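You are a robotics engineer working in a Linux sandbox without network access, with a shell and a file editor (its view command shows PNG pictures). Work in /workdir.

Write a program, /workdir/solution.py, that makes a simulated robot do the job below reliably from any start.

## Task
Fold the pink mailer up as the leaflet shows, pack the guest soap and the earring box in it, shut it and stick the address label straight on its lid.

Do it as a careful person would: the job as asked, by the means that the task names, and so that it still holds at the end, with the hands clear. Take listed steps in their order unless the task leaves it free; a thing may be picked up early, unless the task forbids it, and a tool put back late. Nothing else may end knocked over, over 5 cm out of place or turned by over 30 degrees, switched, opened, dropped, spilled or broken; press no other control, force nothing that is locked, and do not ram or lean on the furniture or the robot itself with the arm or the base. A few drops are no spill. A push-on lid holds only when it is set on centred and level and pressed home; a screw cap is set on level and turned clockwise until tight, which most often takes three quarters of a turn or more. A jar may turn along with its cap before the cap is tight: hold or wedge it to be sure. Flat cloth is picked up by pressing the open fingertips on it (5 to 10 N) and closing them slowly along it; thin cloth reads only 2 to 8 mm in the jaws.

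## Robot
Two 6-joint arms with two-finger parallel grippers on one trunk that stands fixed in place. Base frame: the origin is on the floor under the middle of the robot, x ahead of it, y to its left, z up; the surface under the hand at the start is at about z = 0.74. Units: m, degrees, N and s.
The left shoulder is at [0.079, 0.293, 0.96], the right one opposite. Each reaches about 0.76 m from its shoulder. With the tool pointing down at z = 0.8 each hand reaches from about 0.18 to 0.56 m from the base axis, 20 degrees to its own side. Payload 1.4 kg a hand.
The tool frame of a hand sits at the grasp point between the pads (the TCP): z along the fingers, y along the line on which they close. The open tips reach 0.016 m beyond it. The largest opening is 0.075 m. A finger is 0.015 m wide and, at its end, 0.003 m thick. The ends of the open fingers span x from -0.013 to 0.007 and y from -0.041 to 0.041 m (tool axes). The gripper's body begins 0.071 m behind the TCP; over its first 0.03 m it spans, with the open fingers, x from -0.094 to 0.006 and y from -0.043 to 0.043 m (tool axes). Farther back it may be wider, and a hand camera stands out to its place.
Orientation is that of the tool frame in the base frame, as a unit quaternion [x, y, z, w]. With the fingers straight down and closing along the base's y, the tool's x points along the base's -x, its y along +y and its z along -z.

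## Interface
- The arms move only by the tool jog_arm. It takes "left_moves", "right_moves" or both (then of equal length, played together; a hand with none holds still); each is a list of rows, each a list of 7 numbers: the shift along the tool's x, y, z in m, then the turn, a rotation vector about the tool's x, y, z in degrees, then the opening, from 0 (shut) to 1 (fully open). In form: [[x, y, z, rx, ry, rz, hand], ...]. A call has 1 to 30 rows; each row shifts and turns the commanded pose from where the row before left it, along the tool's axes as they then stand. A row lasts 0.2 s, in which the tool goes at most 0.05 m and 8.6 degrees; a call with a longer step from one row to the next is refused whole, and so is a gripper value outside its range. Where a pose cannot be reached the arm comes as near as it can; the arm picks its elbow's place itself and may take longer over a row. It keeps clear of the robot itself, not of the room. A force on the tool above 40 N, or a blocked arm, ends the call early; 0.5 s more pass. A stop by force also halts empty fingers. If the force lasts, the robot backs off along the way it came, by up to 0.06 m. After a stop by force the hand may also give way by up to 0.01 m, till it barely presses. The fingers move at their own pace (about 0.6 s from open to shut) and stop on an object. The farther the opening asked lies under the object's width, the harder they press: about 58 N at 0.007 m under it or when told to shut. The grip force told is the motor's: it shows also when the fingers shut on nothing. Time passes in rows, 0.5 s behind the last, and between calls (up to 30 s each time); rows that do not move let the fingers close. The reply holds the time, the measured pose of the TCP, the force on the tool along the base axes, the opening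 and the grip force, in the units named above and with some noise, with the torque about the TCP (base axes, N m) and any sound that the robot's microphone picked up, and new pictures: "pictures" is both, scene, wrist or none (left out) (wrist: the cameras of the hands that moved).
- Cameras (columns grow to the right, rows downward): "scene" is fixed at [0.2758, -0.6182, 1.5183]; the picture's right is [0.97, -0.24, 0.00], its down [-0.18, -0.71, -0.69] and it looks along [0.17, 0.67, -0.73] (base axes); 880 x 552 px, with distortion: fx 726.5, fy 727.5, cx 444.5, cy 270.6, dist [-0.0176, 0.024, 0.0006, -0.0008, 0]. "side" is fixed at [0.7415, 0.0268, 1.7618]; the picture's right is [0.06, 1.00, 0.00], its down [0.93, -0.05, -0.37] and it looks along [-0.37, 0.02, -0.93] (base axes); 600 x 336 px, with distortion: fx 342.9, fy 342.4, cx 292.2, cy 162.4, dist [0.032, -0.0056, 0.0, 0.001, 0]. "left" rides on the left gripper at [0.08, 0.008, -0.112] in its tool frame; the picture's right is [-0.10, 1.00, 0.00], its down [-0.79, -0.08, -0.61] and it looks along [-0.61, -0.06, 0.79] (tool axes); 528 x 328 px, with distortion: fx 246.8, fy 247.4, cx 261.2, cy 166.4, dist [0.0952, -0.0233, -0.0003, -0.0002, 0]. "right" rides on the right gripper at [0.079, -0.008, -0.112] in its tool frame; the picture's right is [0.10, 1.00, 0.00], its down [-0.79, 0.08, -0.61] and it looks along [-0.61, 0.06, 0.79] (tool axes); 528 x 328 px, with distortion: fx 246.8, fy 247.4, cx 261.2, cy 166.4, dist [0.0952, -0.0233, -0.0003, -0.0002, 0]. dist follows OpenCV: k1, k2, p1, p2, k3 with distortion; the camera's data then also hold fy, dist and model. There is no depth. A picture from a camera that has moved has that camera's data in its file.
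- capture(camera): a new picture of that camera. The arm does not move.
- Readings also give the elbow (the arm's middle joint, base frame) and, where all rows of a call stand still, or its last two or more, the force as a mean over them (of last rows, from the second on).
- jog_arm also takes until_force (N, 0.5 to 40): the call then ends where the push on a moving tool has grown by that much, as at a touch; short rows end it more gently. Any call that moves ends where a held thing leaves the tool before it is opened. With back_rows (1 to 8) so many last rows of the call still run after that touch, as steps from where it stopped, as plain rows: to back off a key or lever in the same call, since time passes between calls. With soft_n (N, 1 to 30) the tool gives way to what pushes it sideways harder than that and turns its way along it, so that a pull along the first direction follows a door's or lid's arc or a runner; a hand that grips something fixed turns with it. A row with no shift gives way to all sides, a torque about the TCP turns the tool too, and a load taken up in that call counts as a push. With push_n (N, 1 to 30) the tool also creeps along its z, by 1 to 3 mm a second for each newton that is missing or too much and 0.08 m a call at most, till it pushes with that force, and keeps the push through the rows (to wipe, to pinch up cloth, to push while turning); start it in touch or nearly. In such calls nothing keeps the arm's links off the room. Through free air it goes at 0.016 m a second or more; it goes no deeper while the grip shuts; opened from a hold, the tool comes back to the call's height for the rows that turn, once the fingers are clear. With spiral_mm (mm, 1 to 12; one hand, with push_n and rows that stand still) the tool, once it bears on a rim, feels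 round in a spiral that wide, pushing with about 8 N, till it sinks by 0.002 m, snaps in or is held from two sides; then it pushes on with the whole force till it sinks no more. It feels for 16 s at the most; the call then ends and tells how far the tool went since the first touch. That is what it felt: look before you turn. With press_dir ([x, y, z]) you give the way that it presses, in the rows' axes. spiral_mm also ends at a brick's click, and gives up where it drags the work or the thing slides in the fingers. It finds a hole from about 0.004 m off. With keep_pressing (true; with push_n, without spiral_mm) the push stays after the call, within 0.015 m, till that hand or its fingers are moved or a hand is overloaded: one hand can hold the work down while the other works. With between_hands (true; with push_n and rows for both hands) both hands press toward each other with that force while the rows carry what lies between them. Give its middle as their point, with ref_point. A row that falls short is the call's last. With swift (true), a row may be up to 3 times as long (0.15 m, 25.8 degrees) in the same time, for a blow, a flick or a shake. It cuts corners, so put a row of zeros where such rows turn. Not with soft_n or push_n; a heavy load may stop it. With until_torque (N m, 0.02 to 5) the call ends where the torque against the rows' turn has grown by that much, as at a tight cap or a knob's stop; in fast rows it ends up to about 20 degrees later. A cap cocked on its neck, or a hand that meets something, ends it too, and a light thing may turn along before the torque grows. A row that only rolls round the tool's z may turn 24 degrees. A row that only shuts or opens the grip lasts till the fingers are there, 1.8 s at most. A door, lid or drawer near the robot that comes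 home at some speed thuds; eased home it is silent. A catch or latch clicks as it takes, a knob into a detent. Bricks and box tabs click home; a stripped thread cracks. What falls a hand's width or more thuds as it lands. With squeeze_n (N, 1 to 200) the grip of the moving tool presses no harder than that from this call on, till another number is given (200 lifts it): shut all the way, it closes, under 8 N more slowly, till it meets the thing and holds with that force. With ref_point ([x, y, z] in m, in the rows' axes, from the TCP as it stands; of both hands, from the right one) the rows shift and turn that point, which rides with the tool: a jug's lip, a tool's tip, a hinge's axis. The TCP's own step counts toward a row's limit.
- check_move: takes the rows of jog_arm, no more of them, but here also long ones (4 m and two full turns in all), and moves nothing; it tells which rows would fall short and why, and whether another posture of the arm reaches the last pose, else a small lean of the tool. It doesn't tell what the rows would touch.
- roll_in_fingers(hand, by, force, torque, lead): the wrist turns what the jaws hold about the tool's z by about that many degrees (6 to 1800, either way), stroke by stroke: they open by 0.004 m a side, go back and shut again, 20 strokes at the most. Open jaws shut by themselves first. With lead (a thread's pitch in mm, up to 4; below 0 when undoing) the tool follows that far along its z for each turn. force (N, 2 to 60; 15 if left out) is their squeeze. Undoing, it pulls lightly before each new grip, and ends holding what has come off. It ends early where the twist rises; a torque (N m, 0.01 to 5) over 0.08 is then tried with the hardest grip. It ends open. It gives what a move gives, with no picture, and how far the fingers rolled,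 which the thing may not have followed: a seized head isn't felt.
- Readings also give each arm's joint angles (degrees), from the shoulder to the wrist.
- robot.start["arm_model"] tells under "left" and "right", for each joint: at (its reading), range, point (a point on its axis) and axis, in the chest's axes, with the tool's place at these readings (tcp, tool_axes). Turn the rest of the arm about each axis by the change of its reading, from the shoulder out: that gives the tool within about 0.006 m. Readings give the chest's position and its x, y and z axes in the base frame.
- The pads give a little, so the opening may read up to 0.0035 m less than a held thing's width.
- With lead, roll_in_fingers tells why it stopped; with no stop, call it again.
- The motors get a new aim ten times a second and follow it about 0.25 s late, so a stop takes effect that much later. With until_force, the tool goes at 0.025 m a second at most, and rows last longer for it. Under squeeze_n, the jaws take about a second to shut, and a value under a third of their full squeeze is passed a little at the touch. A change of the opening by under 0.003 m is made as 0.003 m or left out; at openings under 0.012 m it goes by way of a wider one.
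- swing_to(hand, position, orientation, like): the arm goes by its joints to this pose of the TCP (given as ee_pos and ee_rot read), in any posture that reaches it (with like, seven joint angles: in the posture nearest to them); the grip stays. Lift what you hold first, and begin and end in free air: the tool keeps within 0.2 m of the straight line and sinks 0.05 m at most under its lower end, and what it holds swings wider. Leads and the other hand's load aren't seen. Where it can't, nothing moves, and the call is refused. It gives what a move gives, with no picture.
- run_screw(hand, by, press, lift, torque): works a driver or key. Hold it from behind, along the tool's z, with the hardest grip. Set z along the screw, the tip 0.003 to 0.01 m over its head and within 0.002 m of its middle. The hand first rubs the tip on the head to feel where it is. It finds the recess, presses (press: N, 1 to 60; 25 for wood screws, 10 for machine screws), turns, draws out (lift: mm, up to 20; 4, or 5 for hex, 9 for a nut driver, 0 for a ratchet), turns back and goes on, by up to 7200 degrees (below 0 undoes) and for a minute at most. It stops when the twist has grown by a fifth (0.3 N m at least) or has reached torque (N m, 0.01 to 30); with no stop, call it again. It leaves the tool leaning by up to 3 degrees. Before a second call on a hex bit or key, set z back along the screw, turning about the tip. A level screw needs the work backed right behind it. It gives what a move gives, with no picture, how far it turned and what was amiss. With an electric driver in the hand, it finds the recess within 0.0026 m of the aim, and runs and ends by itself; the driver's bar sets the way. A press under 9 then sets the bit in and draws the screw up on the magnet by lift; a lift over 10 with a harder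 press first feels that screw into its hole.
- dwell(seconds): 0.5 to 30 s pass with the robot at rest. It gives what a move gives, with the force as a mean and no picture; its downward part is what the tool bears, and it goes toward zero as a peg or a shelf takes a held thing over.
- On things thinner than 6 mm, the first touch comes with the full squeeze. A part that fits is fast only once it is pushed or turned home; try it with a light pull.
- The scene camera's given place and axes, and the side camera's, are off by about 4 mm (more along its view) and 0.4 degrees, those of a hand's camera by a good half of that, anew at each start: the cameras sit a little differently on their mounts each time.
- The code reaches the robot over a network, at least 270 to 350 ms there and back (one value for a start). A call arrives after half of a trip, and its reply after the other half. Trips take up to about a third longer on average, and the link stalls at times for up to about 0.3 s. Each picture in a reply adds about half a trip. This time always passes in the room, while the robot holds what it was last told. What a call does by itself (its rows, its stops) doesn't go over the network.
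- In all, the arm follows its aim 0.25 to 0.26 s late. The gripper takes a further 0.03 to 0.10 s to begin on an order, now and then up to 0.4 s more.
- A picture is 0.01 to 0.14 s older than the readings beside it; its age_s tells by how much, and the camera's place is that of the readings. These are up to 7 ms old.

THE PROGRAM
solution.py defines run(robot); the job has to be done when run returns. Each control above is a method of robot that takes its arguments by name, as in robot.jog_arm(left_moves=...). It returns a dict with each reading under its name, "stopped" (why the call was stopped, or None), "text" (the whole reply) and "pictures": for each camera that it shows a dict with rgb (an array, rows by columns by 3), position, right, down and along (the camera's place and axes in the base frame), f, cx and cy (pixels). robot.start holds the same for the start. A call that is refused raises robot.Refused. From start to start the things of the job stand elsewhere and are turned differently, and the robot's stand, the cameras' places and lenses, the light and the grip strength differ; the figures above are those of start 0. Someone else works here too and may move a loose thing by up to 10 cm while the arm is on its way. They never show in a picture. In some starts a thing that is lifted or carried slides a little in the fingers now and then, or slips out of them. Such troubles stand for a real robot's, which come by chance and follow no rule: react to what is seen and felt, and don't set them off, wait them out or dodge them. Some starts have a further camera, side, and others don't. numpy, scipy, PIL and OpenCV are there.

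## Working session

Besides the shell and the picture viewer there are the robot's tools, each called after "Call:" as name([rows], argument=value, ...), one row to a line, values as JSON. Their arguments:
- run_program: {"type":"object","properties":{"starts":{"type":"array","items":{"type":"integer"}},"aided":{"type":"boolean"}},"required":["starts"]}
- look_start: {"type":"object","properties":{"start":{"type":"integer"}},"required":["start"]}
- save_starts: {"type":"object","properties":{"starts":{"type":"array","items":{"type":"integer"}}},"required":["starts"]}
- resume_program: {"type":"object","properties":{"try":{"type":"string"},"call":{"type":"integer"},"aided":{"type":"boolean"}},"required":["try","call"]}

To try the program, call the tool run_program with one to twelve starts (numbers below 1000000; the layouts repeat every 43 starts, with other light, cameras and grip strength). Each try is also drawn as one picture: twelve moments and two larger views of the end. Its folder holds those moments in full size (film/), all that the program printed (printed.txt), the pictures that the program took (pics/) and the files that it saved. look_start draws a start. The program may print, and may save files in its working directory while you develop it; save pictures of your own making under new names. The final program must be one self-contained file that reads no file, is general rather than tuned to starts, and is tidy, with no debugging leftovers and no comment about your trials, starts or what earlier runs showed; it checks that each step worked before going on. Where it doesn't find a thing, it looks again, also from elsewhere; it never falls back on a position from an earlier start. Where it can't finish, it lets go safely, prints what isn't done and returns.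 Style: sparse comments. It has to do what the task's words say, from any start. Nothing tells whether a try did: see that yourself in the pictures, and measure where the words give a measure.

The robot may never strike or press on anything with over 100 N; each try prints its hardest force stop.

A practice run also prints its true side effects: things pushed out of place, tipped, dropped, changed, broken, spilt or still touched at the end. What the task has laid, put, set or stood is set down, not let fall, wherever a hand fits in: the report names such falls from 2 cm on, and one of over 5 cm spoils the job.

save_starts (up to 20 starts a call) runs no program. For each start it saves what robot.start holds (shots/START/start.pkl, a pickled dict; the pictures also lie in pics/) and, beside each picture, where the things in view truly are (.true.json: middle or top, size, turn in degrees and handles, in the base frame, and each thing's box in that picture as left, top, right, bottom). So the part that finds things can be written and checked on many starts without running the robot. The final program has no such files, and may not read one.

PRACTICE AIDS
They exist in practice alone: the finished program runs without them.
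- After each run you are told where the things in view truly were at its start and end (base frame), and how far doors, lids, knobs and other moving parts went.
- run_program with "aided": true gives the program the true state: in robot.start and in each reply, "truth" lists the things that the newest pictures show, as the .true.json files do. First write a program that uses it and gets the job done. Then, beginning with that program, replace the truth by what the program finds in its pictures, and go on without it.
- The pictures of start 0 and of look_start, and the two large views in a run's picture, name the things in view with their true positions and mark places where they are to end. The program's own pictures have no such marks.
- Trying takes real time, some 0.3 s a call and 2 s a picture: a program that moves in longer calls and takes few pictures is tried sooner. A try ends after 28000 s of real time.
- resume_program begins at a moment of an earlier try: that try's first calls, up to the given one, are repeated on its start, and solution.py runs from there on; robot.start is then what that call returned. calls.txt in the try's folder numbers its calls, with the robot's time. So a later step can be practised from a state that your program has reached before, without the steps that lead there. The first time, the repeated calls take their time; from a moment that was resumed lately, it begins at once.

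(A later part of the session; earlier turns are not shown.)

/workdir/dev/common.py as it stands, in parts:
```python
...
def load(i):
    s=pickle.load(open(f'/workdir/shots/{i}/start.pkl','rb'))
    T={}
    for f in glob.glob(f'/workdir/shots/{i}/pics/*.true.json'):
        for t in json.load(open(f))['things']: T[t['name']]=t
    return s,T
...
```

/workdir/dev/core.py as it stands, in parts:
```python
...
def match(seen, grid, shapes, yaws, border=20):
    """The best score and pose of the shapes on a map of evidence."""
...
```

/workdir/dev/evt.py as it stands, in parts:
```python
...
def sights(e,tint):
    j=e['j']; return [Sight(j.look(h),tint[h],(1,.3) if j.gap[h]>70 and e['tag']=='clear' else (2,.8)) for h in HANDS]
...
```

```bash
cd /workdir; python3 dev/show.py 056_start135 'shut_lid|press_lid|TROUBLE|retreat' | grep -v "settle:" | awk '$1+0>195 || /TROUBLE/' | cut -c1-215 | tail -42;  python3 dev/show.py 056_start146 205-233 | grep -v "settle:" | cut -c1-200
```

```text
231 675s shut_lid:741 l[-47 32 147] F[1 6 3] w52 M(-7,-4,0) L=5 T=115
232 678s shut_lid:744 l[-47 0 116] F[0 4 5] w52 M(-7,-4,0) B=91 L=28
233 680s shut_lid:746 l[-47 1 116] F[0 2 4] w49 M(-7,-2,0) soap(-50,-9,12,-88,t0) box(13,-6,12,87,t0) L=31
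234 687s shut_lid:749 l[-47 -18 81] F[-1 -4 3] w20 M(-7,18,-4) soap(-49,12,12,-91,t0) box(14,10,12,83,t0) L=76 T=101
237 690s shut_lid:756 l[-50 -36 85] F[-1 -1 1] w0 r[184 -47 194] F[-1 1 0] w0 M(-11,9,-2) soap(-53,2,12,-90,t0) box(9,1,12,85,t0) STOP row 1 (left hand): the held thing left the tool; the commanded p L=78
238 693s shut_lid:756 l[-46 -16 84] F[-2 -4 4] w0 r[52 -28 82] F[0 0 3] w0 M(-10,25,-6) soap(-53,23,12,-95,t0) box(10,16,12,80,t0) T=98
239 696s shut_lid:758 l[-70 -35 116] F[1 4 -2] w14 M(-9,28,-7) soap(-53,27,12,-96,t0) box(10,19,12,79,t0) 
240 699s shut_lid:761 r[57 -33 65] F[1 1 3] w0 M(-9,28,-7) 
241 702s press_lid:771 l[-50 -31 95] F[-1 1 2] w0 r[56 -33 65] F[4 -2 0] w0 M(-9,28,-7) 
242 704s press_lid:775 l[-51 -35 63] F[0 0 1] w0 r[55 -38 62] F[0 0 2] w0 M(-9,28,-7) 
243 707s press_lid:778 l[-63 -42 50] F[1 -1 1] w0 r[76 -51 47] F[0 1 1] w0 M(-9,28,-7) 
244 710s press_lid:779 l[-63 -42 50] F[0 -3 1] w0 r[77 -51 47] F[-1 0 0] w0 M(-9,28,-7) 
245 712s press_lid:781 l[-53 -32 116] F[-1 1 -3] w0 r[54 -36 115] F[-3 3 -1] w0 M(-9,28,-7) 
246 715s retreat:277 l[-153 -115 195] F[-1 5 0] w0 M(-9,28,-7) 
254 727s press_lid:771 l[-49 -32 105] F[0 1 1] w0 r[48 -30 104] F[-1 1 3] w0 M(-8,-5,1) 
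255 730s press_lid:775 l[-48 -37 81] F[-5 -3 25] w0 r[55 -37 75] F[12 -2 35] w0 M(-8,-5,1) L=80
256 733s press_lid:778 l[-49 -37 82] F[-2 1 20] w0 r[57 -37 78] F[5 1 25] w0 M(-8,-4,1) soap(-49,-13,12,-88,t0) 
257 754s press_lid:779 l[-50 -38 79] F[-1 1 15] w0 r[56 -38 76] F[2 0 20] w0 M(-9,-5,1) soap(-40,-12,12,-90,t0) box(12,-11,12,87,t0) L=82 LWg=113
258 756s press_lid:781 l[-48 -36 132] F[-1 -1 -2] w0 r[54 -37 129] F[0 0 -3] w0 M(-9,-5,1) LWg=102
259 759s retreat:277 l[-135 -142 198] F[-2 5 2] w0 M(-9,-5,1)  | seeF 0.80 0.6s [ 0 -1  0] RT:91/77 RW:102/90 LT:55/82 RFE:80/90 LWg:115/102
260 764s shut_lid:741 l[-41 -9 83] F[0 -1 9] w51 M(-5,10,-3) soap(-36,6,12,-94,t0) box(15,3,12,84,t0) B=87 L=62 T=116
261 766s shut_lid:744 l[-41 -6 84] F[1 -3 7] w52 M(-5,12,-3) soap(-37,8,12,-94,t0) box(15,5,12,84,t0) L=59
262 768s shut_lid:746 l[-41 -5 84] F[0 -4 4] w51 M(-5,12,-3) soap(-37,9,12,-94,t0) box(15,5,12,83,t0) B=89
263 775s shut_lid:749 l[-41 18 122] F[0 5 7] w57 M(-5,16,-3,t8) soap(-37,13,21,-94,t8) box(14,10,21,83,t8) L=39 T=102
264 780s shut_lid:749 l[-42 -9 91] F[0 3 2] w58 M(-6,15,-3) soap(-37,11,12,-94,t0) box(14,8,12,83,t0) L=56 T=100
267 784s shut_lid:756 l[-45 -20 83] F[0 -2 2] w48 r[54 -24 93] F[0 -1 2] w0 M(-14,20,1) soap(-45,13,12,-90,t0) box(8,14,12,88,t0) STOP row 11 (left hand): the held thing left the tool; the commanded L=69 T=84
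268 787s shut_lid:756 l[-46 -23 79] F[0 1 2] w5 r[54 -28 82] F[0 0 1] w0 M(-13,23,0) soap(-44,16,12,-91,t0) box(8,16,12,87,t0) L=82 T=68
269 790s shut_lid:758 l[-69 -43 109] F[-1 4 -2] w19 M(-13,29,-1) soap(-45,22,12,-92,t0) box(8,22,12,85,t0) L=72
270 792s shut_lid:761 r[57 -33 65] F[1 0 2] w0 M(-12,30,0) soap(-44,23,12,-92,t0) box(8,23,12,86,t0) T=72
271 795s press_lid:771 l[-49 -28 100] F[1 0 1] w0 r[57 -33 65] F[0 0 3] w0 M(-12,30,0) soap(-44,23,12,-91,t0) 
272 798s press_lid:775 l[-51 -36 65] F[0 -2 2] w0 r[55 -38 62] F[1 0 3] w0 M(-13,31,0) box(9,23,12,86,t0) T=75
273 801s press_lid:778 l[-61 -45 48] F[0 3 2] w0 r[80 -48 44] F[0 1 -1] w0 M(-12,33,-1) soap(-45,25,12,-92,t0) box(9,24,12,85,t0) 
274 832s press_lid:779 l[-61 -44 48] F[1 0 0] w0 r[80 -49 44] F[0 0 -1] w0 M(-12,33,-1) 
TROUBLE a pose lies beyond a joint's range ['close_lid:790', 'shut_lid:763', 'press_lid:60', 'press_
275 835s retreat:277 l[-127 -147 195] F[-2 6 1] w0 M(-12,33,-1) soap(-44,25,12,-92,t0) L=50 T=69
282 845s shut_lid:741 l[-46 -18 99] F[0 1 3] w52 M(-8,5,-2) soap(-40,-0,12,-93,t0) box(13,-3,12,84,t0) B=91 L=69
283 847s shut_lid:744 l[-46 -9 98] F[1 -6 1] w52 M(-7,14,-5) soap(-40,9,12,-96,t0) box(13,4,12,81,t0) 
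284 852s shut_lid:746 l[-46 -4 99] F[0 4 1] w0 M(-6,27,-9) soap(-41,27,12,-100,t0) box(13,17,12,76,t0) L=73
TROUBLE a pose is out of reach ['close_lid:790', 'shut_lid:748', 'to:66', 'joints_for:549']
285 854s retreat:277 l[-122 -147 196] F[-2 6 1] w0 M(-6,27,-9) L=50 | seeF 0.74 0.3s [ 0 -1  0] RT:89/77 RW:100/90
TROUBLE close lid failed: a pose is out of reach ['shut:1125', 'until:1058']
286 856s retreat:277 l[-94 -168 199] F[3 -5 -2] w0 M(-8,-7,1)  | seeF 0.79 0.2s [1 1 0] RT:89/77 RW:102/90 LT:55/83
== 056_start146

205 577s sweep_flap:683 l[-64 57 106] F[-3 -5 0] w3 r[27 56 199] F[4 2 0] w50 M(14,4,-5) soap(-41,11,12,-93,t0) box(22,11,12,-93,t0) L=2 LWg=4 T=28
206 579s chase:327 l[-64 59 107] F[-2 -9 0] w3 r[28 51 197] F[2 8 2] w50 M(15,6,-6) soap(-40,13,12,-94,t0) box(23,12,12,-94,t0) T=35
207 583s sweep_flap:688 l[-64 56 106] F[1 2 2] w2 r[31 35 146] F[0 -5 0] w54 M(18,7,-2) soap(-38,10,12,-90,t0) box(27,14,12,-90,t0) L=-2 LWg=0 T=106
208 586s fold_tuck:701 l[-43 58 142] F[3 -1 10] w2 r[37 32 220] F[-5 3 -16] w55 M(69,10,-3,t17) soap(13,15,62,-90,t17) box(75,18,82,-90,t17) LWg=4
209 589s leave:694 l[-146 56 152] F[2 -5 -1] w44 M(61,32,-3,t19) soap(1,37,78,-88,t19) box(62,40,95,-89,t19) L=-4 LWg=1 T=102
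210 591s retreat:274 r[32 37 235] F[1 -2 -2] w75 M(64,31,-2) soap(2,38,12,-91,t0) box(64,41,12,-90,t0) L=-0 T=60
211 595s retreat:277 M(64,31,-2)  | seeF 0.94 0.5s [ 2 -3 -1]
212 600s slide:956 l[-100 -4 49] F[-11 -5 9] w0 r[92 -2 52] F[7 -4 4] w0 M(11,26,-3) soap(-51,31,12,-90,t0) box(11,33,12,-90,t0) 
213 602s watch:234 l[-97 4 48] F[-4 5 5] w0 r[96 -1 52] F[8 4 7] w0 M(17,34,-5) soap(-45,39,12,-93,t0) box(17,39,12,-93,t0)  | see 0.85 0.2s [ 2 -3  0]
216 606s slide:972 l[-115 -31 48] F[0 0 2] w0 r[112 -28 48] F[-2 4 -2] w0 M(13,3,-3) soap(-49,5,12,-90,t0) box(14,9,12,-89,t0) 
217 609s retreat:277 M(13,3,-3)  | seeF 0.84 0.0s [ 2 -1  0]
218 612s slide:956 l[-98 -3 49] F[-11 -3 11] w0 r[94 -4 52] F[9 -4 5] w0 M(15,28,-4) soap(-49,31,12,-91,t0) box(15,32,12,-92,t0) LBE=91
219 615s watch:234 l[-97 13 48] F[-9 1 4] w0 r[96 -2 51] F[7 3 7] w0 M(18,41,-7) soap(-45,47,12,-94,t0) box(17,45,12,-95,t0)  | see 0.81 0.2s [ 2 -4  0]
222 618s slide:972 l[-110 -31 49] F[0 -4 0] w0 r[112 -30 49] F[-2 5 -1] w0 M(16,6,-2) soap(-47,6,12,-89,t0) box(15,11,12,-90,t0) 
223 621s retreat:277 l[-167 -101 195] F[-1 3 1] w0 M(16,6,-2)  | seeF 0.84 0.0s [ 1 -2 -1]
224 625s slide:956 l[-99 -2 49] F[-11 0 10] w0 r[94 -4 52] F[5 1 5] w0 M(14,25,-6) soap(-49,25,12,-91,t0) box(14,26,12,-93,t0) 
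225 628s watch:234 l[-96 13 49] F[-8 7 5] w0 r[96 -7 50] F[6 1 4] w0 M(18,36,-9) soap(-45,40,12,-95,t0) box(18,38,12,-96,t0) RT=76 | see 0.77 0.2s [ 3 -4  1]
228 631s slide:972 l[-112 -30 48] F[0 0 2] w0 r[112 -30 46] F[-2 4 -1] w0 M(14,5,-2) soap(-48,2,12,-88,t0) 
229 634s retreat:277 l[-168 -105 193] F[0 3 0] w0 M(14,5,-2) T=62 | seeF 0.89 0.0s [ 2 -1 -1]
TROUBLE a pose is out of reach ['fold_wings:721', 'hold_lid:658', 'arrive:58', 'cross:895']
230 636s retreat:277 l[-166 -107 194] F[1 -4 -1] w0 M(15,2,-2)  | seeF 0.85 0.6s [ 3  0 -1]
TROUBLE a pose is out of reach ['fold_wings:721', 'hold_lid:658', 'arrive:58', 'cross:895']
231 638s retreat:277 l[-166 -108 193] F[0 -4 -2] w0 M(13,1,-2)  | seeF 0.85 0.5s [ 3  0 -1]
TROUBLE a pose is out of reach ['fold_wings:721', 'hold_lid:658', 'arrive:58', 'cross:895']
232 641s retreat:277 l[-165 -106 194] F[1 -3 -2] w0 M(13,1,-1)  | seeF 0.86 0.5s [ 3  0 -1]
TROUBLE fold wings failed: a pose is out of reach ['shut:1122', 'until:1058']
## FAILED shut
233 643s retreat:277 l[-165 -106 194] F[-1 1 1] w0 M(13,1,-1)  | seeF 0.82 0.0s [ 3  0 -1]
wall 4910
```

```bash
cd /workdir; python3 dev/show.py 056_start135 144-231 | grep -v "settle:" | grep -E "soap\(|box\(|##|TROUBLE|Wg=| T=|STOP" | cut -c1-200 | head -60
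```

```text
147 449s take:822 l[-382 134 9] F[-1 2 2] w45 M(-7,-2,0) soap(-386,127,9,-129,t0) 
148 451s take:823 l[-382 134 34] F[-1 3 -2] w45 M(-7,-2,0) soap(-386,127,33,-129,t0) 
149 454s lay_in:875 l[-195 12 81] F[-1 1 -4] w45 M(-7,-2,0) soap(-194,2,82,-91,t1) B=89 | see 0.76 0.0s [-1  1  1]
151 457s lay_in:878 l[-33 14 77] F[-2 -4 0] w45 M(-6,-4,0,t1) soap(-31,5,78,-91,t1) 
152 460s put:834 l[-35 16 11] F[-3 -5 8] w45 M(-5,0,1) soap(-34,6,12,-90,t1) L=-3
153 462s put:836 l[-36 15 11] F[2 1 2] w55 M(-7,-0,0) soap(-36,7,12,-91,t0) 
159 482s take:822 l[-310 21 6] F[0 -2 1] w49 M(-6,-1,0) box(-308,15,9,84,t0) 
160 484s take:823 l[-311 23 34] F[0 0 -3] w49 M(-6,-1,0) box(-308,16,37,84,t0) 
161 486s lay_in:875 l[-198 13 82] F[0 0 -3] w49 M(-6,-1,0) box(-195,5,84,88,t0)  | see 0.78 0.0s [-2  1  1]
163 489s lay_in:878 l[31 17 78] F[-4 -4 0] w49 M(-5,-4,0,t1) soap(-34,2,13,-91,t1) box(33,9,79,88,t1) 
164 492s put:834 l[27 14 12] F[0 -1 6] w49 M(-5,-2,1) soap(-33,4,12,-90,t0) box(28,7,13,89,t1) 
165 495s put:836 l[27 13 12] F[2 1 1] w59 M(-5,-2,1) box(28,7,12,89,t0) 
## fill 502s [406.   13.2] -94 | SWEEP 125
170 512s sweep_flap:683 l[-66 60 108] F[0 0 1] w2 r[27 22 192] F[2 -5 -1] w50 M(-5,9,1) soap(-34,13,12,-90,t0) box(27,17,13,89,t0) T=-10
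171 514s chase:327 l[-63 56 108] F[0 1 0] w2 r[26 38 196] F[1 -5 -1] w50 M(-4,4,1) soap(-33,9,12,-90,t0) box(29,13,12,89,t0) T=-13
172 516s chase:327 l[-63 53 107] F[1 -1 2] w2 r[26 42 197] F[3 -8 -1] w49 M(-4,2,2) soap(-32,6,12,-90,t0) box(29,10,12,89,t0) T=-15
173 518s sweep_flap:688 l[-65 57 108] F[-1 9 1] w2 r[22 38 151] F[0 -5 13] w47 M(-3,3,4,t4) soap(-31,6,15,-87,t4) box(29,13,15,91,t4) LWg=-3 T=-32
174 522s fold_tuck:701 l[-64 54 108] F[-2 3 2] w2 r[25 38 240] F[0 1 -2] w52 M(-5,0,2,t2) soap(-32,4,14,-89,t2) box(29,8,14,89,t2) T=-14
175 525s leave:694 l[-147 54 150] F[-2 6 0] w43 M(-5,0,2) soap(-32,4,12,-89,t0) box(29,8,12,89,t0) LWg=-1
177 535s watch:234 l[-64 51 108] F[-1 -1 2] w2 M(-7,0,1) soap(-35,4,12,-90,t0) box(27,7,12,89,t0)  | see 0.76 0.0s [ 2 -1  1]
179 540s sweep_flap:683 l[-63 54 108] F[-1 -8 0] w2 r[25 46 198] F[2 0 1] w49 M(-6,1,-1) soap(-34,7,12,-92,t0) box(28,7,12,87,t0) L=4 LWg=1 T=40
180 544s sweep_flap:688 l[-63 52 108] F[2 0 1] w2 r[32 35 137] F[2 -6 1] w54 M(-5,1,3) soap(-32,5,12,-88,t0) box(30,8,12,91,t0) L=-1 T=108
181 547s fold_tuck:701 l[-43 46 146] F[7 1 14] w2 r[36 18 216] F[-9 8 -14] w54 M(46,-7,-3,t19) soap(18,-3,67,-92,t19) box(76,-4,87,87,t19) L=-3 LWg=-2 T=106
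182 550s leave:694 l[-148 50 150] F[1 0 -3] w43 M(42,22,-3,t22) soap(7,27,83,-90,t22) box(65,25,103,87,t22) LWg=2
183 552s retreat:274 r[29 32 235] F[0 0 -1] w75 M(50,26,-1) soap(10,30,12,-91,t0) box(71,28,12,84,t0) L=-0 T=61
185 561s slide:956 l[-104 -6 51] F[-14 -6 11] w0 r[92 -3 51] F[3 2 6] w0 M(-15,26,1) soap(-53,28,12,-89,t0) box(8,28,12,86,t0) LBE=91 LFE=91
186 563s watch:234 l[-97 6 50] F[-4 4 4] w0 r[99 2 51] F[11 5 10] w0 M(-4,35,-1) soap(-44,39,12,-91,t0) box(17,38,12,84,t0) RBE=91 | see 0.59 0.0s [-2 -8  3]
187 566s slide:972 l[-111 -21 48] F[1 3 1] w0 r[112 -29 46] F[-1 3 -2] w0 M(-6,5,-1) box(15,8,12,83,t0) LBE=89 LFE=89
188 568s retreat:277 M(-6,5,-1) box(16,8,12,83,t0)  | seeF 0.79 0.0s [-1 -2  1]
189 572s slide:956 l[-99 -4 51] F[-9 -2 10] w0 r[96 -4 50] F[9 -2 6] w0 M(-9,24,-0) soap(-48,27,12,-91,t0) box(13,26,12,84,t0) LBE=91 LFE=91
190 574s watch:234 l[-98 12 51] F[-9 6 8] w0 r[96 1 50] F[8 6 8] w0 M(-6,36,-4) soap(-45,41,12,-94,t0) box(16,36,12,82,t0)  | see 0.77 0.2s [ 0 -3  1]
193 578s slide:972 l[-114 -32 46] F[1 3 -1] w0 r[111 -26 47] F[-3 3 -2] w0 M(-7,0,1) soap(-47,3,12,-89,t0) box(14,3,12,86,t0) LBE=89 LFE=89
195 584s slide:956 l[-98 -4 50] F[-10 -1 9] w0 r[98 -4 50] F[6 3 7] w0 M(-7,17,-2) soap(-47,20,12,-91,t0) box(15,18,12,84,t0) LBE=91 LFE=91
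196 587s watch:234 l[-98 10 50] F[-8 6 6] w0 r[98 -3 49] F[8 3 7] w0 M(-5,28,-5) soap(-46,32,12,-94,t0) box(16,26,12,81,t0)  | see 0.54 0.2s [ 0 -7  3]
199 591s slide:972 l[-113 -16 48] F[2 2 1] w0 r[113 -20 47] F[-3 3 -2] w0 M(-6,6,-1) soap(-47,8,12,-90,t0) box(15,6,12,85,t0) LBE=89 LFE=89
200 593s retreat:277 M(-6,6,-1) box(16,6,12,85,t0) T=64 | seeF 0.78 0.0s [-1 -1  0]
201 599s watch:234 l[-65 52 107] F[2 -6 0] w2 M(-7,-2,1) box(14,-2,12,87,t0)  | see 0.72 0.0s [ 1 -2  1]
203 607s sweep_flap:688 l[-64 53 106] F[-1 -1 1] w2 r[62 46 109] F[2 1 1] w48 M(-8,-0,1) soap(-48,0,12,-89,t0) box(14,0,12,86,t0) RWg=124
204 610s fold_wing:710 l[-67 51 106] F[-3 -3 2] w2 r[54 50 106] F[9 -4 2] w5 M(-11,-4,1) soap(-52,-3,12,-90,t0) box(10,-4,12,86,t0) RWg=172
205 613s leave:694 l[-149 54 153] F[2 -8 0] w44 M(-15,-5,-1) soap(-56,-2,12,-91,t0) box(6,-4,12,84,t0) LWg=-1 | see 0.69 0.1s [-5  5  1]
208 620s sweep_flap:688 l[-64 45 108] F[-1 0 1] w48 r[52 51 108] F[2 -1 0] w5 M(-16,0,-3) soap(-57,4,13,-92,t0) box(4,0,13,83,t0) L=-2 LWg=128
209 622s fold_wing:710 l[-55 48 106] F[-2 -5 1] w7 r[51 48 107] F[4 -2 0] w5 M(-15,-7,-0) soap(-56,-5,13,-89,t0) box(5,-6,13,86,t0) LWg=172
210 626s leave:694 r[153 37 111] F[-1 5 -1] w52 M(-8,-1,4,t1) soap(-49,-4,13,-86,t1) box(14,-0,13,90,t1) L=-0 RWg=103 | see 0.76 0.1s [2 1 0] RWg:93/103
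213 631s leave:694 l[-151 35 110] F[-2 6 -1] w52 M(-8,-3,0) soap(-48,-4,12,-89,t0) box(14,-3,12,86,t0) LWg=102
215 639s slide:956 l[-100 -2 50] F[-10 0 9] w0 r[96 -3 51] F[9 -4 5] w0 M(-9,21,-1) soap(-50,21,12,-90,t0) box(12,19,12,85,t0) LBE=91 LFE=91
216 641s watch:234 l[-99 8 50] F[-9 6 7] w0 r[97 1 51] F[7 6 6] w0 M(-7,30,-3) soap(-48,31,12,-92,t0) box(14,27,12,83,t0)  | see 0.78 0.0s [ 0 -3  0]
217 643s slide:972 l[-113 -26 48] F[0 1 2] w0 r[113 -22 48] F[-2 4 -2] w0 M(-7,1,2) soap(-49,-1,12,-87,t0) box(14,0,12,88,t0) LBE=89 LFE=89
219 650s slide:956 l[-99 -3 50] F[-10 -4 8] w0 r[97 -4 52] F[7 -1 6] w0 M(-8,19,-2) soap(-49,18,12,-90,t0) box(13,16,12,84,t0) LBE=91 LFE=91
220 652s watch:234 l[-97 8 50] F[-5 7 2] w0 r[99 -3 50] F[7 3 5] w0 M(-4,30,-4) soap(-46,29,12,-92,t0) box(16,25,12,82,t0)  | see 0.74 0.2s [ 0 -3  0]
223 656s slide:972 l[-114 -30 48] F[1 4 -1] w0 r[116 -26 48] F[-2 4 -2] w0 M(-7,-1,1) box(13,-3,12,87,t0) LBE=89 LFE=89
225 662s slide:956 l[-98 -2 51] F[-10 -3 8] w0 r[97 -4 52] F[9 -4 5] w0 M(-7,17,-3) soap(-50,15,12,-90,t0) box(13,12,12,84,t0) LBE=91 LFE=91
226 665s watch:234 l[-98 12 51] F[-8 6 5] w0 r[98 -3 51] F[7 3 6] w0 M(-4,29,-6) soap(-48,27,12,-93,t0) box(15,22,12,81,t0) RT=77 | see 0.74 0.3s [-1 -3  0]
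229 668s slide:972 l[-112 -26 49] F[0 2 1] w0 r[113 -19 49] F[-3 3 -2] w0 M(-6,1,2) soap(-50,-6,12,-85,t0) box(13,-3,12,89,t0) LBE=89 LFE=89
230 671s retreat:277 l[-165 -106 195] F[1 5 0] w0 M(-6,1,2) soap(-49,-6,12,-85,t0)  | seeF 0.77 0.0s [-1  0  1]
231 675s shut_lid:741 l[-47 32 147] F[1 6 3] w52 M(-7,-4,0) L=5 T=115
```

```bash
cd /workdir; sed -n '/def shut_lid/,/def grips/p' dev/job_ctx16.py | head -50; for s in 105 96; do python3 dev/show.py 055_start$s 'shut_lid|press_lid' | cut -c1-190 | head -14; done
```

```text
    def shut_lid(self, hand):
        """Pinches lid and tuck flap together, steers the flap in behind the front wall and presses the lid home."""
        s, R = SIDE[hand], upright(-SIDE[hand] * X, 30)

        def astride(lid, gap, tuck=114):
            tilt = rot(X * max(0, lid - 32))
            return at(panel_poses({"back": 90, "lid": lid, "tuck": tuck})["tuck"], (s * 50, 252, 0)) + tilt[:, 1] * gap / 2, tilt @ R

        thrust = lambda lid: 3.5 * vec(0, sin(lid), -cos(lid))
        lid, self.clicks = self.angles["lid"] + self.angles["back"] - 90, 0
        p, axes = astride(lid, 52)
        stroke = Stroke(self, hand, axes, gap=52).arrive(p + 48 * Z, 200)
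        self.run(stroke.to(p, step=10).wait(1), pictures="wrist")
        for angle in np.arange(lid, max(lid, 30) + 1, 6):
            stroke.to(*astride(angle, 52, np.interp(angle, (0, 14, 30), (122, 124, 118))), force=thrust(angle))
        self.run(stroke.wait(1), pictures="wrist")
        stroke.gap = 0
        self.run(stroke.wait(4), squeeze_n=9)
        for angle in (36, 42, 48, 53, 58, 62, 66):
            stroke.to(*astride(angle, 40), force=thrust(angle), step=9)
        self.run(stroke.wait(1), pictures="wrist")
        stroke.finger, stroke.gap = np.sign(stroke.R[1, 1]), self.width(hand)
        p = stroke.rebase().p
        for share, tilt, gap, force in ((0.1, 20, stroke.gap + 5, 3), (0.25, 8, 52, 4), (0.45, 6, 66, 5), (0.9, 6, 66, 9)):
            stroke.to(p + share * vec(0, -8, LID - p[2]), rot(X * tilt) @ R, gap, -force * Z, step=7)
        self.run(stroke, pictures="wrist")
        self.run(stroke.to(vec(p[0], p[1] - 8, LID), force=-20 * Z, rows=4).wait(1), squeeze_n=200, pictures="wrist")
        self.locate()
        if not self.clicked():
            press = self.pin(OTHER[hand], (-s * 52, -35, LID), 20, 110, lean=33, tilt=0)
            self.run(press.wait(2), pictures="wrist")
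            self.run(press.to(rows=2).by(40 * Z, step=20), pictures="wrist")
        self.run(stroke.to(rows=2).by(15 * Z, step=5).by(50 * Z, step=20), pictures="wrist")

    def press_lid(self):
        """Presses a lid whose flaps are in home along its front edge."""
        on_lid = lambda lid, x: at(panel_poses({"back": 90, "lid": lid})["lid"], (x, 198, 0))
        lid = min(90, self.angles["lid"] + self.angles["back"] - 90)
        pins = [self.pin(hand, on_lid(lid, 52 * s), 0, 130, lean=33, tilt=0, above=20, down=False) for hand, s in SIDE.items()]
        for pin, s in zip(pins, SIDE.values()):
            for angle in np.linspace(lid, 90, 4):
                pin.to(on_lid(angle, 52 * s), force=-3 * Z, step=8)
            pin.to(force=-22 * Z, rows=4).wait(2)
        self.run(*pins, pictures="wrist")
        self.run(*(pin.to(rows=2).by(15 * Z, step=5).by(40 * Z, step=20) for pin in pins), pictures="wrist")

    def close_lid(self):
        return self.press_lid() if self.angles["lid"] > 58 and self.angles["tuck"] > 80 else self.shut_lid("left")

    def grips(self, name, leans, skews=(0,)):
== 055_start105

231 632s shut_lid:638 l[-50 34 148] F[-1 -1 2] w52 M(-2,6,1) B=91 F=90 L=2 LBE=90 LFE=90 LI=100 LT=79 LW=90 LWg=94 RBE=90 RFE=90 RI=100 RT=80 RW=90 RWg=104 T=111
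232 634s shut_lid:641 l[-49 4 120] F[-1 3 5] w52 M(-2,6,1) box(47,-7,12,167,t0) L=20 T=116
233 636s shut_lid:643 l[-47 6 121] F[-2 -4 2] w50 M(-1,8,1) soap(-38,2,12,-93,t0) box(48,-5,12,167,t0) 
234 642s shut_lid:646 l[-46 -20 80] F[0 0 4] w44 M(1,11,1) soap(-37,3,12,-93,t0) box(50,-3,12,167,t0) L=62
235 646s shut_lid:651 l[-48 -37 67] F[-5 -4 22] w66 M(-2,11,2) soap(-40,2,12,-91,t0) box(48,-3,12,168,t0) L=79 T=99
236 648s shut_lid:652 l[-51 -42 62] F[-6 -5 26] w66 M(-2,11,2) box(47,-3,12,168,t0) RWg=106
239 654s shut_lid:656 r[53 -42 66] F[-1 4 6] w0 M(-4,3,2) soap(-41,-5,12,-91,t0) box(22,-1,12,167,t0) STOP row 17 R at 4 RWg=133 T=96
TROUBLE stopped in row 17 (right hand): the force on the tool passed its limit at 40 N (the readings
246 667s press_lid:669 l[-55 -41 60] F[0 0 15] w0 r[54 -40 62] F[0 0 20] w0 M(-2,6,1) soap(-40,-2,12,-93,t0) L=92 RWg=103
247 670s press_lid:670 l[-49 -33 120] F[0 0 -2] w0 r[50 -33 118] F[-1 1 -2] w0 M(-2,7,1) soap(-40,-2,12,-92,t0) box(23,1,12,166,t0) L=68 T=104
250 680s press_lid:669 l[-56 -38 60] F[0 0 12] w0 r[55 -40 62] F[0 -1 22] w0 M(-2,6,1) L=92
251 682s press_lid:670 l[-48 -32 120] F[1 0 -2] w0 r[49 -33 118] F[0 1 -3] w0 M(-3,6,2) soap(-41,-1,12,-92,t0) box(23,1,12,166,t0) L=69
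== 055_start96

265 656s shut_lid:638 l[-45 38 154] F[0 5 3] w52 M(-6,-3,1) soap(-33,-14,12,-90,t0) box(29,-13,12,177,t0) B=90 F=91 LBE=90 LFE=90 LI=100 LT=80 LW=90 LWg=93 RBE=90 RFE=90 RI=98 RT=81 RW=90 RW
266 659s shut_lid:641 l[-45 9 123] F[-1 5 5] w52 M(-6,-0,-1) soap(-34,-9,12,-91,t0) box(28,-11,12,175,t0) L=18 T=116
267 662s shut_lid:643 l[-45 8 123] F[0 -2 2] w46 M(-6,2,-1) soap(-34,-8,12,-92,t0) box(29,-10,12,175,t0) L=24
268 668s shut_lid:646 l[-45 -20 83] F[-1 0 2] w0 M(-3,22,-6) soap(-32,17,12,-97,t0) box(30,7,12,169,t0) STOP row 24 (left hand): the held thing left the tool; the commanded L=79 T=99
269 670s shut_lid:651 l[-47 -13 86] F[0 0 0] w0 M(-3,22,-6) STOP row 1 (left hand): the held thing left the tool; the commanded p 
270 674s shut_lid:651 l[-47 -46 70] F[-2 -1 18] w66 M(-3,22,-6) soap(-33,17,12,-97,t0) L=82 T=97
271 676s shut_lid:652 l[-49 -50 64] F[-2 -1 22] w66 M(-3,22,-6) soap(-32,17,12,-97,t0) 
274 681s shut_lid:656 r[56 -44 70] F[9 -2 32] w0 M(-6,-5,1) L=84 T=94
275 683s shut_lid:657 r[44 -37 107] F[0 -1 -2] w0 M(-6,-5,1) 
276 686s shut_lid:658 l[-44 -58 126] F[1 0 -2] w66 M(-6,-3,0) soap(-33,-11,12,-92,t0) box(29,-14,12,175,t0) T=96
283 698s press_lid:669 l[-49 -38 69] F[-3 0 28] w0 r[58 -38 68] F[7 0 36] w0 M(-6,-4,1) L=88 T=90
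284 701s press_lid:670 l[-46 -33 118] F[0 1 -1] w0 r[46 -33 119] F[1 1 -2] w0 M(-6,-4,1) soap(-35,-13,12,-91,t0) L=83 T=95
```

```bash
cd /workdir; cat > /tmp/vis.py <<'E'
import sys,glob,pickle,re,numpy as np
sys.path.insert(0,'/workdir/dev')
rows=[]
for d in sorted(glob.glob('/workdir/runs/056_*')):
    S=pickle.load(open(d+'/sights.pkl','rb')); cur={}; tr={}; tag={}
    for l in open(d+'/log.txt'):
        m=re.match(r'(\d+) \d+s (\S+)',l)
        if m:
            cur.update({k:int(v) for k,v in re.findall(r' ([A-Za-z]{1,3})=(-?\d+)',l)}); tr[int(m[1])]=dict(cur); tag[int(m[1])]=m[2]
    out=[]
    for s in S:
        t=tr.get(s['n'],{})
        if t.get('B',0)>78: out.append(f"{s['n']}:{s['angles']['back']-t['B']:+.0f}/{s['angles']['lid']-t.get('L',0):+.0f}/{s['angles']['front']-t.get('F',0):+.0f}")
    print(d[-3:],' '.join(out[:9]),'...',' '.join(out[-14:]) if len(out)>22 else '')
E
python3 /tmp/vis.py; python3 dev/show.py 056_start135 166-171 | cut -c1-200; python3 dev/show.py 056_start169 133-141 | cut -c1-200
```

```text
131 84:-4/+4/+1 86:-4/+4/+0 89:-4/+3/+4 92:-2/-1/+4 95:-1/-1/+4 97:-2/-1/+3 102:-2/-1/+5 123:-3/+3/+5 128:-3/+3/+3 ... 
134 91:-3/+3/-0 93:-2/+3/-0 96:-2/+4/+0 99:-2/+3/+1 102:-2/+3/-0 104:-3/+4/-1 109:-5/+4/+1 130:-2/+1/+2 135:-2/+1/+1 ... 
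135 88:-3/+4/+1 90:-4/+4/+0 93:-3/+3/-0 95:-3/+4/-1 100:-4/+4/+2 121:-4/+2/+1 126:-4/+2/+2 139:-4/+2/+2 140:-4/+2/+2 ... 214:+0/+1/+0 216:+0/-1/+0 218:+0/+0/+0 222:+0/-4/+0 224:+0/-2/+0 228:+0/-1/+0 230:+0/-0/+0 236:-1/+2/+0 253:-1/+0/-1 259:-0/+1/-1 266:-1/+2/-2 281:+0/+2/-1 285:-0/-0/-1 286:-0/-0/-1
138 121:-3/+3/+0 123:-3/+3/-1 126:-2/+2/-1 128:-1/+1/-1 133:-1/+1/-2 154:-6/+3/+1 159:-1/+3/+3 172:-1/+3/+3 175:+4/+4/+0 ... 
141 94:-3/+3/+1 96:-3/+3/+0 99:-3/+2/-1 104:-7/+2/+1 125:-11/+4/+2 130:-3/+4/+2 161:+0/+4/+2 167:-31/+3/+2 ... 
143  ... 
146 112:-3/+3/+0 114:-3/+2/-0 117:-2/+0/+0 120:-2/-1/-0 123:-1/-0/-0 125:-1/+0/-0 130:-1/+0/+1 151:-3/+3/+3 156:+2/+3/+3 ... 197:+1/+0/+1 202:+1/-0/+1 204:+1/+0/+1 211:+0/-1/+0 215:+0/-3/+0 217:+0/-0/+0 221:+0/-0/+0 223:+0/-2/+0 227:+0/-3/+0 229:+0/-3/+0 230:+0/-2/+0 231:+0/-3/+0 232:+0/-3/+0 233:+0/-3/+0
151 90:-3/+3/+0 92:-3/+3/+1 95:-2/-0/-2 98:-1/-2/-0 101:+0/-3/+0 103:+0/-3/+2 108:-4/-3/-0 129:-3/+4/-0 134:-3/+4/-2 ... 
156 93:-3/+4/+1 95:-4/+4/+1 98:-4/+3/+1 101:-4/+4/+1 104:-4/+3/+1 106:-5/+5/+2 111:-5/+5/-2 132:-4/+4/-6 137:-4/+4/-9 ... 
158 107:-3/+3/-0 109:-3/+3/+0 112:-3/+1/+1 115:-1/-1/+1 118:-2/-1/+1 120:-1/-1/+2 125:-4/-1/+2 146:-3/+4/+2 151:-5/+4/-1 ... 
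164  ... 
169 133:-4/+4/+0 135:-3/+4/+0 138:-4/+4/+0 140:-3/+3/+0 145:-3/+3/-0 166:-12/+4/+3 171:-6/+4/+3 184:-6/+4/+3 187:+3/+6/+3 ... 239:-1/-1/+1 243:-1/-4/+1 245:-1/-1/+1 249:-1/-1/+1 251:-1/-2/+1 255:-1/-3/+1 257:-1/-1/+1 265:-1/+2/-1 276:-1/-0/-1 285:-1/+1/-1 296:+0/+0/-1 297:+0/+1/-1 298:+0/+1/-1 299:+0/+1/-1
== 056_start135

166 497s lay_in:881 l[32 -39 105] F[3 3 -2] w59 M(-6,-2,1) 
167 502s retreat:277 M(-6,-2,1)  | seeF 0.77 0.0s [-1 -1  0] | find box 0.78 [-4 10  4] | inside HELPED (np.float64(16.592679610725668), np.float64(3.0158435832934174)) (np.float64(26.615164385069463)
## fill 502s [406.   13.2] -94 | SWEEP 125
168 507s watch:234 l[-65 52 108] F[0 -5 1] w2 M(-6,-1,1) L=-0 | see 0.77 0.0s [ 0 -1  1]
170 512s sweep_flap:683 l[-66 60 108] F[0 0 1] w2 r[27 22 192] F[2 -5 -1] w50 M(-5,9,1) soap(-34,13,12,-90,t0) box(27,17,13,89,t0) T=-10
171 514s chase:327 l[-63 56 108] F[0 1 0] w2 r[26 38 196] F[1 -5 -1] w50 M(-4,4,1) soap(-33,9,12,-90,t0) box(29,13,12,89,t0) T=-13
== 056_start169

133 420s watch:234 l[-179 -76 193] F[0 0 -2] w0 r[93 20 36] F[-2 0 10] w2 M(2,16,-2) B=92 RBE=87 | see 0.84 0.2s [ 1 -5  0]
134 422s watch:234 r[90 22 35] F[-2 3 8] w2 M(1,19,-1,t1)  | see 0.85 0.0s [ 0 -6  0]
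136 426s trim_front:533 l[-36 -51 48] F[-1 -3 2] w0 M(0,21,-1,t1) F=88
137 429s watch:234 l[-75 -81 101] F[0 1 -2] w0 M(0,21,-1,t1)  | see 0.77 0.1s [ 1 -4 -1] B:88/92 L:3/-1
139 431s watch:234 r[91 25 36] F[1 -1 10] w2 M(-1,18,0) B=90 | see 0.71 0.0s [ 2 -3 -1]
141 437s roll_side:544 l[-193 20 55] F[-1 0 3] w0 M(-1,18,-0) 
```

```bash
cd /workdir; for s in 164 141; do python3 dev/show.py 056_start$s 'fold_front|watch|let_up|retreat|TROUBLE|chase' | awk '/fold_front:39/{on=1} on' | head -19 | cut -c1-190; done; for s in 131 151 135 169; do python3 dev/show.py 056_start$s 'fold_front:4|let_up' | cut -c1-170 | head -6; done
```

```text
71 201s fold_front:396 l[-37 -36 29] F[-2 -2 3] w75 M(1,2,0,t25) 
72 205s watch:234 r[30 20 2] F[3 -1 22] w0 M(-1,-2,-1) F=42
74 209s fold_front:406 l[-37 -12 58] F[-2 -6 3] w30 r[34 18 2] F[2 3 20] w0 M(0,2,-4) F=112
75 210s chase:327 l[-35 -15 56] F[-3 -5 2] w30 r[34 18 1] F[2 3 21] w0 M(0,2,-4) 
76 212s chase:327 l[-36 -21 53] F[-2 -5 2] w30 r[33 20 2] F[0 1 21] w0 M(0,2,-4) F=103
79 216s fold_front:414 l[-34 -1 27] F[-1 -9 20] w24 r[35 19 2] F[1 -2 20] w0 M(3,-3,-0) F=155 LFE=-55 RFE=-55
80 218s fold_front:415 l[-35 -4 18] F[0 -6 25] w24 M(3,-3,-0) F=161 LFE=-78 RFE=-78
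81 226s fold_front:416 l[-35 -3 19] F[-2 -5 27] w24 r[35 19 2] F[1 -1 19] w0 M(3,-3,-0) 
82 228s let_up:341 l[-32 -70 90] F[1 3 -1] w24 r[35 19 3] F[1 0 20] w0 M(3,-3,-0) F=93 LFE=-45 RFE=-45
83 231s retreat:277 M(6,2,-0,t24)  | seeF 0.89 0.7s [-1 -2  0]
84 236s watch:234 l[-198 -56 167] F[0 -1 0] w0 r[52 -32 7] F[7 -1 27] w0 M(-7,0,-1) B=3 F=159 LFE=-64 RFE=-64
87 245s fold_front_ear:454 l[-79 -63 24] F[-8 4 1] w4 M(0,-5,0) LFE=-119 RFE=-67
88 248s fold_front_ear:458 l[-112 -46 83] F[1 0 -3] w45 M(0,-5,0) F=162 LFE=-90 RFE=-76
89 252s retreat:277 M(3,-4,2,t10) F=97 LFE=-62 RFE=-45 | seeF 0.90 0.4s [ 0 -2  0]
90 256s watch:234 l[-195 -52 167] F[0 3 1] w0 r[55 -36 4] F[3 -1 23] w0 M(-1,-8,-2) B=10 F=92 | see 0.89 0.0s [-1 -3  0]
91 264s fold_front_ear:454 l[-73 -56 28] F[-14 2 7] w21 M(2,-0,-1) LFE=-140
92 267s fold_front_ear:458 l[-111 -44 83] F[1 -1 -3] w45 M(3,1,-2) LFE=-78
93 270s retreat:277 M(3,-0,-2,t9)  | seeF 0.95 0.5s [-1 -2  0]
94 275s watch:234 l[-193 -65 168] F[0 -3 0] w0 r[55 -38 2] F[5 -2 29] w0 M(0,-7,-2) F=89 | see 0.83 0.0s [-1 -3  0]
47 162s fold_front:396 l[-39 -34 29] F[-1 -3 2] w75 M(-2,8,1,t25) 
48 166s watch:234 r[30 18 3] F[2 -1 22] w0 M(-4,5,-1) F=40
52 171s fold_front:406 l[-37 -11 59] F[-2 -6 2] w30 r[34 16 2] F[1 2 21] w0 M(-3,7,-2) F=113
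53 172s chase:327 l[-36 -15 57] F[-3 -4 3] w30 r[33 18 3] F[1 1 22] w0 M(-3,7,-2) F=110
56 176s fold_front:414 l[-35 6 28] F[0 -5 15] w24 r[33 18 4] F[1 0 19] w0 M(-2,5,-0) F=157 LFE=-62 RFE=-62
57 178s fold_front:415 l[-36 2 22] F[-3 -3 25] w23 M(-2,5,-0) F=161 LFE=-79 RFE=-79
58 186s fold_front:416 l[-36 2 22] F[-3 -4 24] w23 r[33 19 4] F[0 2 19] w0 M(-2,5,-0) 
59 188s let_up:341 l[-33 -66 90] F[2 3 -1] w24 r[33 18 4] F[0 2 19] w0 M(-2,5,-0) F=94 LFE=-45 RFE=-45
60 192s retreat:277 M(1,9,-0,t24)  | seeF 0.90 0.7s [0 0 1]
61 197s watch:234 l[-199 -50 171] F[-1 -4 -1] w0 r[56 -39 3] F[3 -2 19] w0 M(-9,32,10,t9) B=22 | see 0.61 0.0s [ 4 -7 -1]
62 204s fold_front_ear:454 l[-55 -48 32] F[0 0 -1] w5 M(9,44,-10,t4) LFE=-36
63 208s fold_front_ear:458 l[-110 -44 86] F[0 1 -3] w45 M(9,44,-10,t4) B=24
64 211s retreat:277 M(9,44,-10,t4)  | seeF 0.88 0.5s [-1 -1  0]
65 216s watch:234 l[-197 -58 170] F[1 -5 0] w0 r[55 -39 5] F[1 -1 23] w0 M(-6,-0,-1) F=89 | see 0.86 0.0s [-1 -2  0]
66 224s fold_front_ear:454 l[-58 -46 31] F[-1 -5 0] w7 M(-3,5,-0) LFE=172
67 227s fold_front_ear:458 l[-109 -41 84] F[0 0 -3] w45 M(-3,5,-0) F=83 LFE=92
68 230s retreat:277 M(-3,5,-0,t4)  | seeF 0.86 0.5s [0 0 1]
69 235s watch:234 l[-46 16 6] F[0 1 19] w0 r[200 -6 166] F[0 -3 -1] w0 M(-4,1,-0)  | see 0.78 0.0s [ 1 -1  1]
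70 243s fold_front_ear:454 r[54 -48 30] F[6 -1 2] w7 M(-5,5,1) F=90 RFE=172
== 056_start131

28 91s let_up:341 l[-45 82 4] F[0 0 19] w0 r[106 79 73] F[0 0 -2] w26 M(-3,6,-0) RBE=90
34 112s let_up:341 l[-104 79 72] F[1 1 -2] w26 r[46 77 4] F[-1 2 16] w0 M(-5,4,0) LBE=91
47 158s fold_front:406 l[-41 -16 53] F[-3 -8 4] w31 r[29 23 3] F[0 2 19] w0 M(-7,13,-6) B=24 F=97
50 161s fold_front:414 l[-35 0 33] F[-1 -5 14] w25 r[28 20 6] F[2 1 6] w0 M(-5,4,-0) STOP row 6 L at 41 F=148 LFE=-29 RFE=-29
== 056_start151

23 72s let_up:341 l[-43 77 5] F[0 0 21] w0 r[103 83 71] F[-3 4 -1] w26 M(-1,-1,1) RBE=91
29 93s let_up:341 l[-106 77 73] F[1 0 -2] w25 r[45 80 1] F[0 -1 18] w0 M(-5,-1,1) LBE=91
44 140s fold_front:406 l[-38 -11 56] F[0 -6 2] w30 r[32 20 0] F[0 2 19] w0 M(-4,4,-3) B=22 F=110 RBE=89
49 146s fold_front:414 l[-36 -2 33] F[0 -4 12] w24 r[29 21 4] F[3 -1 7] w0 M(-2,-1,1) STOP row 6 L at 41 F=148 LFE=-29 RFE=-29
== 056_start135

22 67s let_up:341 l[-46 76 4] F[1 1 19] w0 r[104 81 71] F[-1 0 -3] w25 M(-7,2,0) RBE=91
28 89s let_up:341 l[-105 79 71] F[0 0 -1] w25 r[45 76 4] F[0 1 17] w0 M(-9,-1,1) LBE=91
43 136s fold_front:406 l[-39 -13 56] F[-2 -6 4] w30 r[35 18 2] F[0 3 19] w0 M(-9,3,-3) B=22 F=112
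49 142s fold_front:414 l[-37 6 27] F[0 -6 15] w24 r[32 23 4] F[0 -1 16] w0 M(-10,1,0) F=158 LFE=-64 RFE=-64
== 056_start169

61 180s let_up:341 l[-51 78 1] F[-3 -1 22] w0 r[104 84 72] F[-3 6 -2] w25 M(-11,18,-1) RBE=19
66 197s let_up:341 l[-43 79 1] F[-1 -2 18] w0 r[104 84 72] F[-3 6 -2] w25 M(5,18,-1) RBE=91
72 218s let_up:341 l[-104 79 70] F[0 0 -3] w25 r[44 74 2] F[0 0 19] w0 M(1,16,-0) LBE=91
93 279s fold_front:406 l[-42 -16 51] F[-3 -6 4] w30 r[29 22 2] F[3 1 21] w0 M(0,24,-6) B=18 F=104
```

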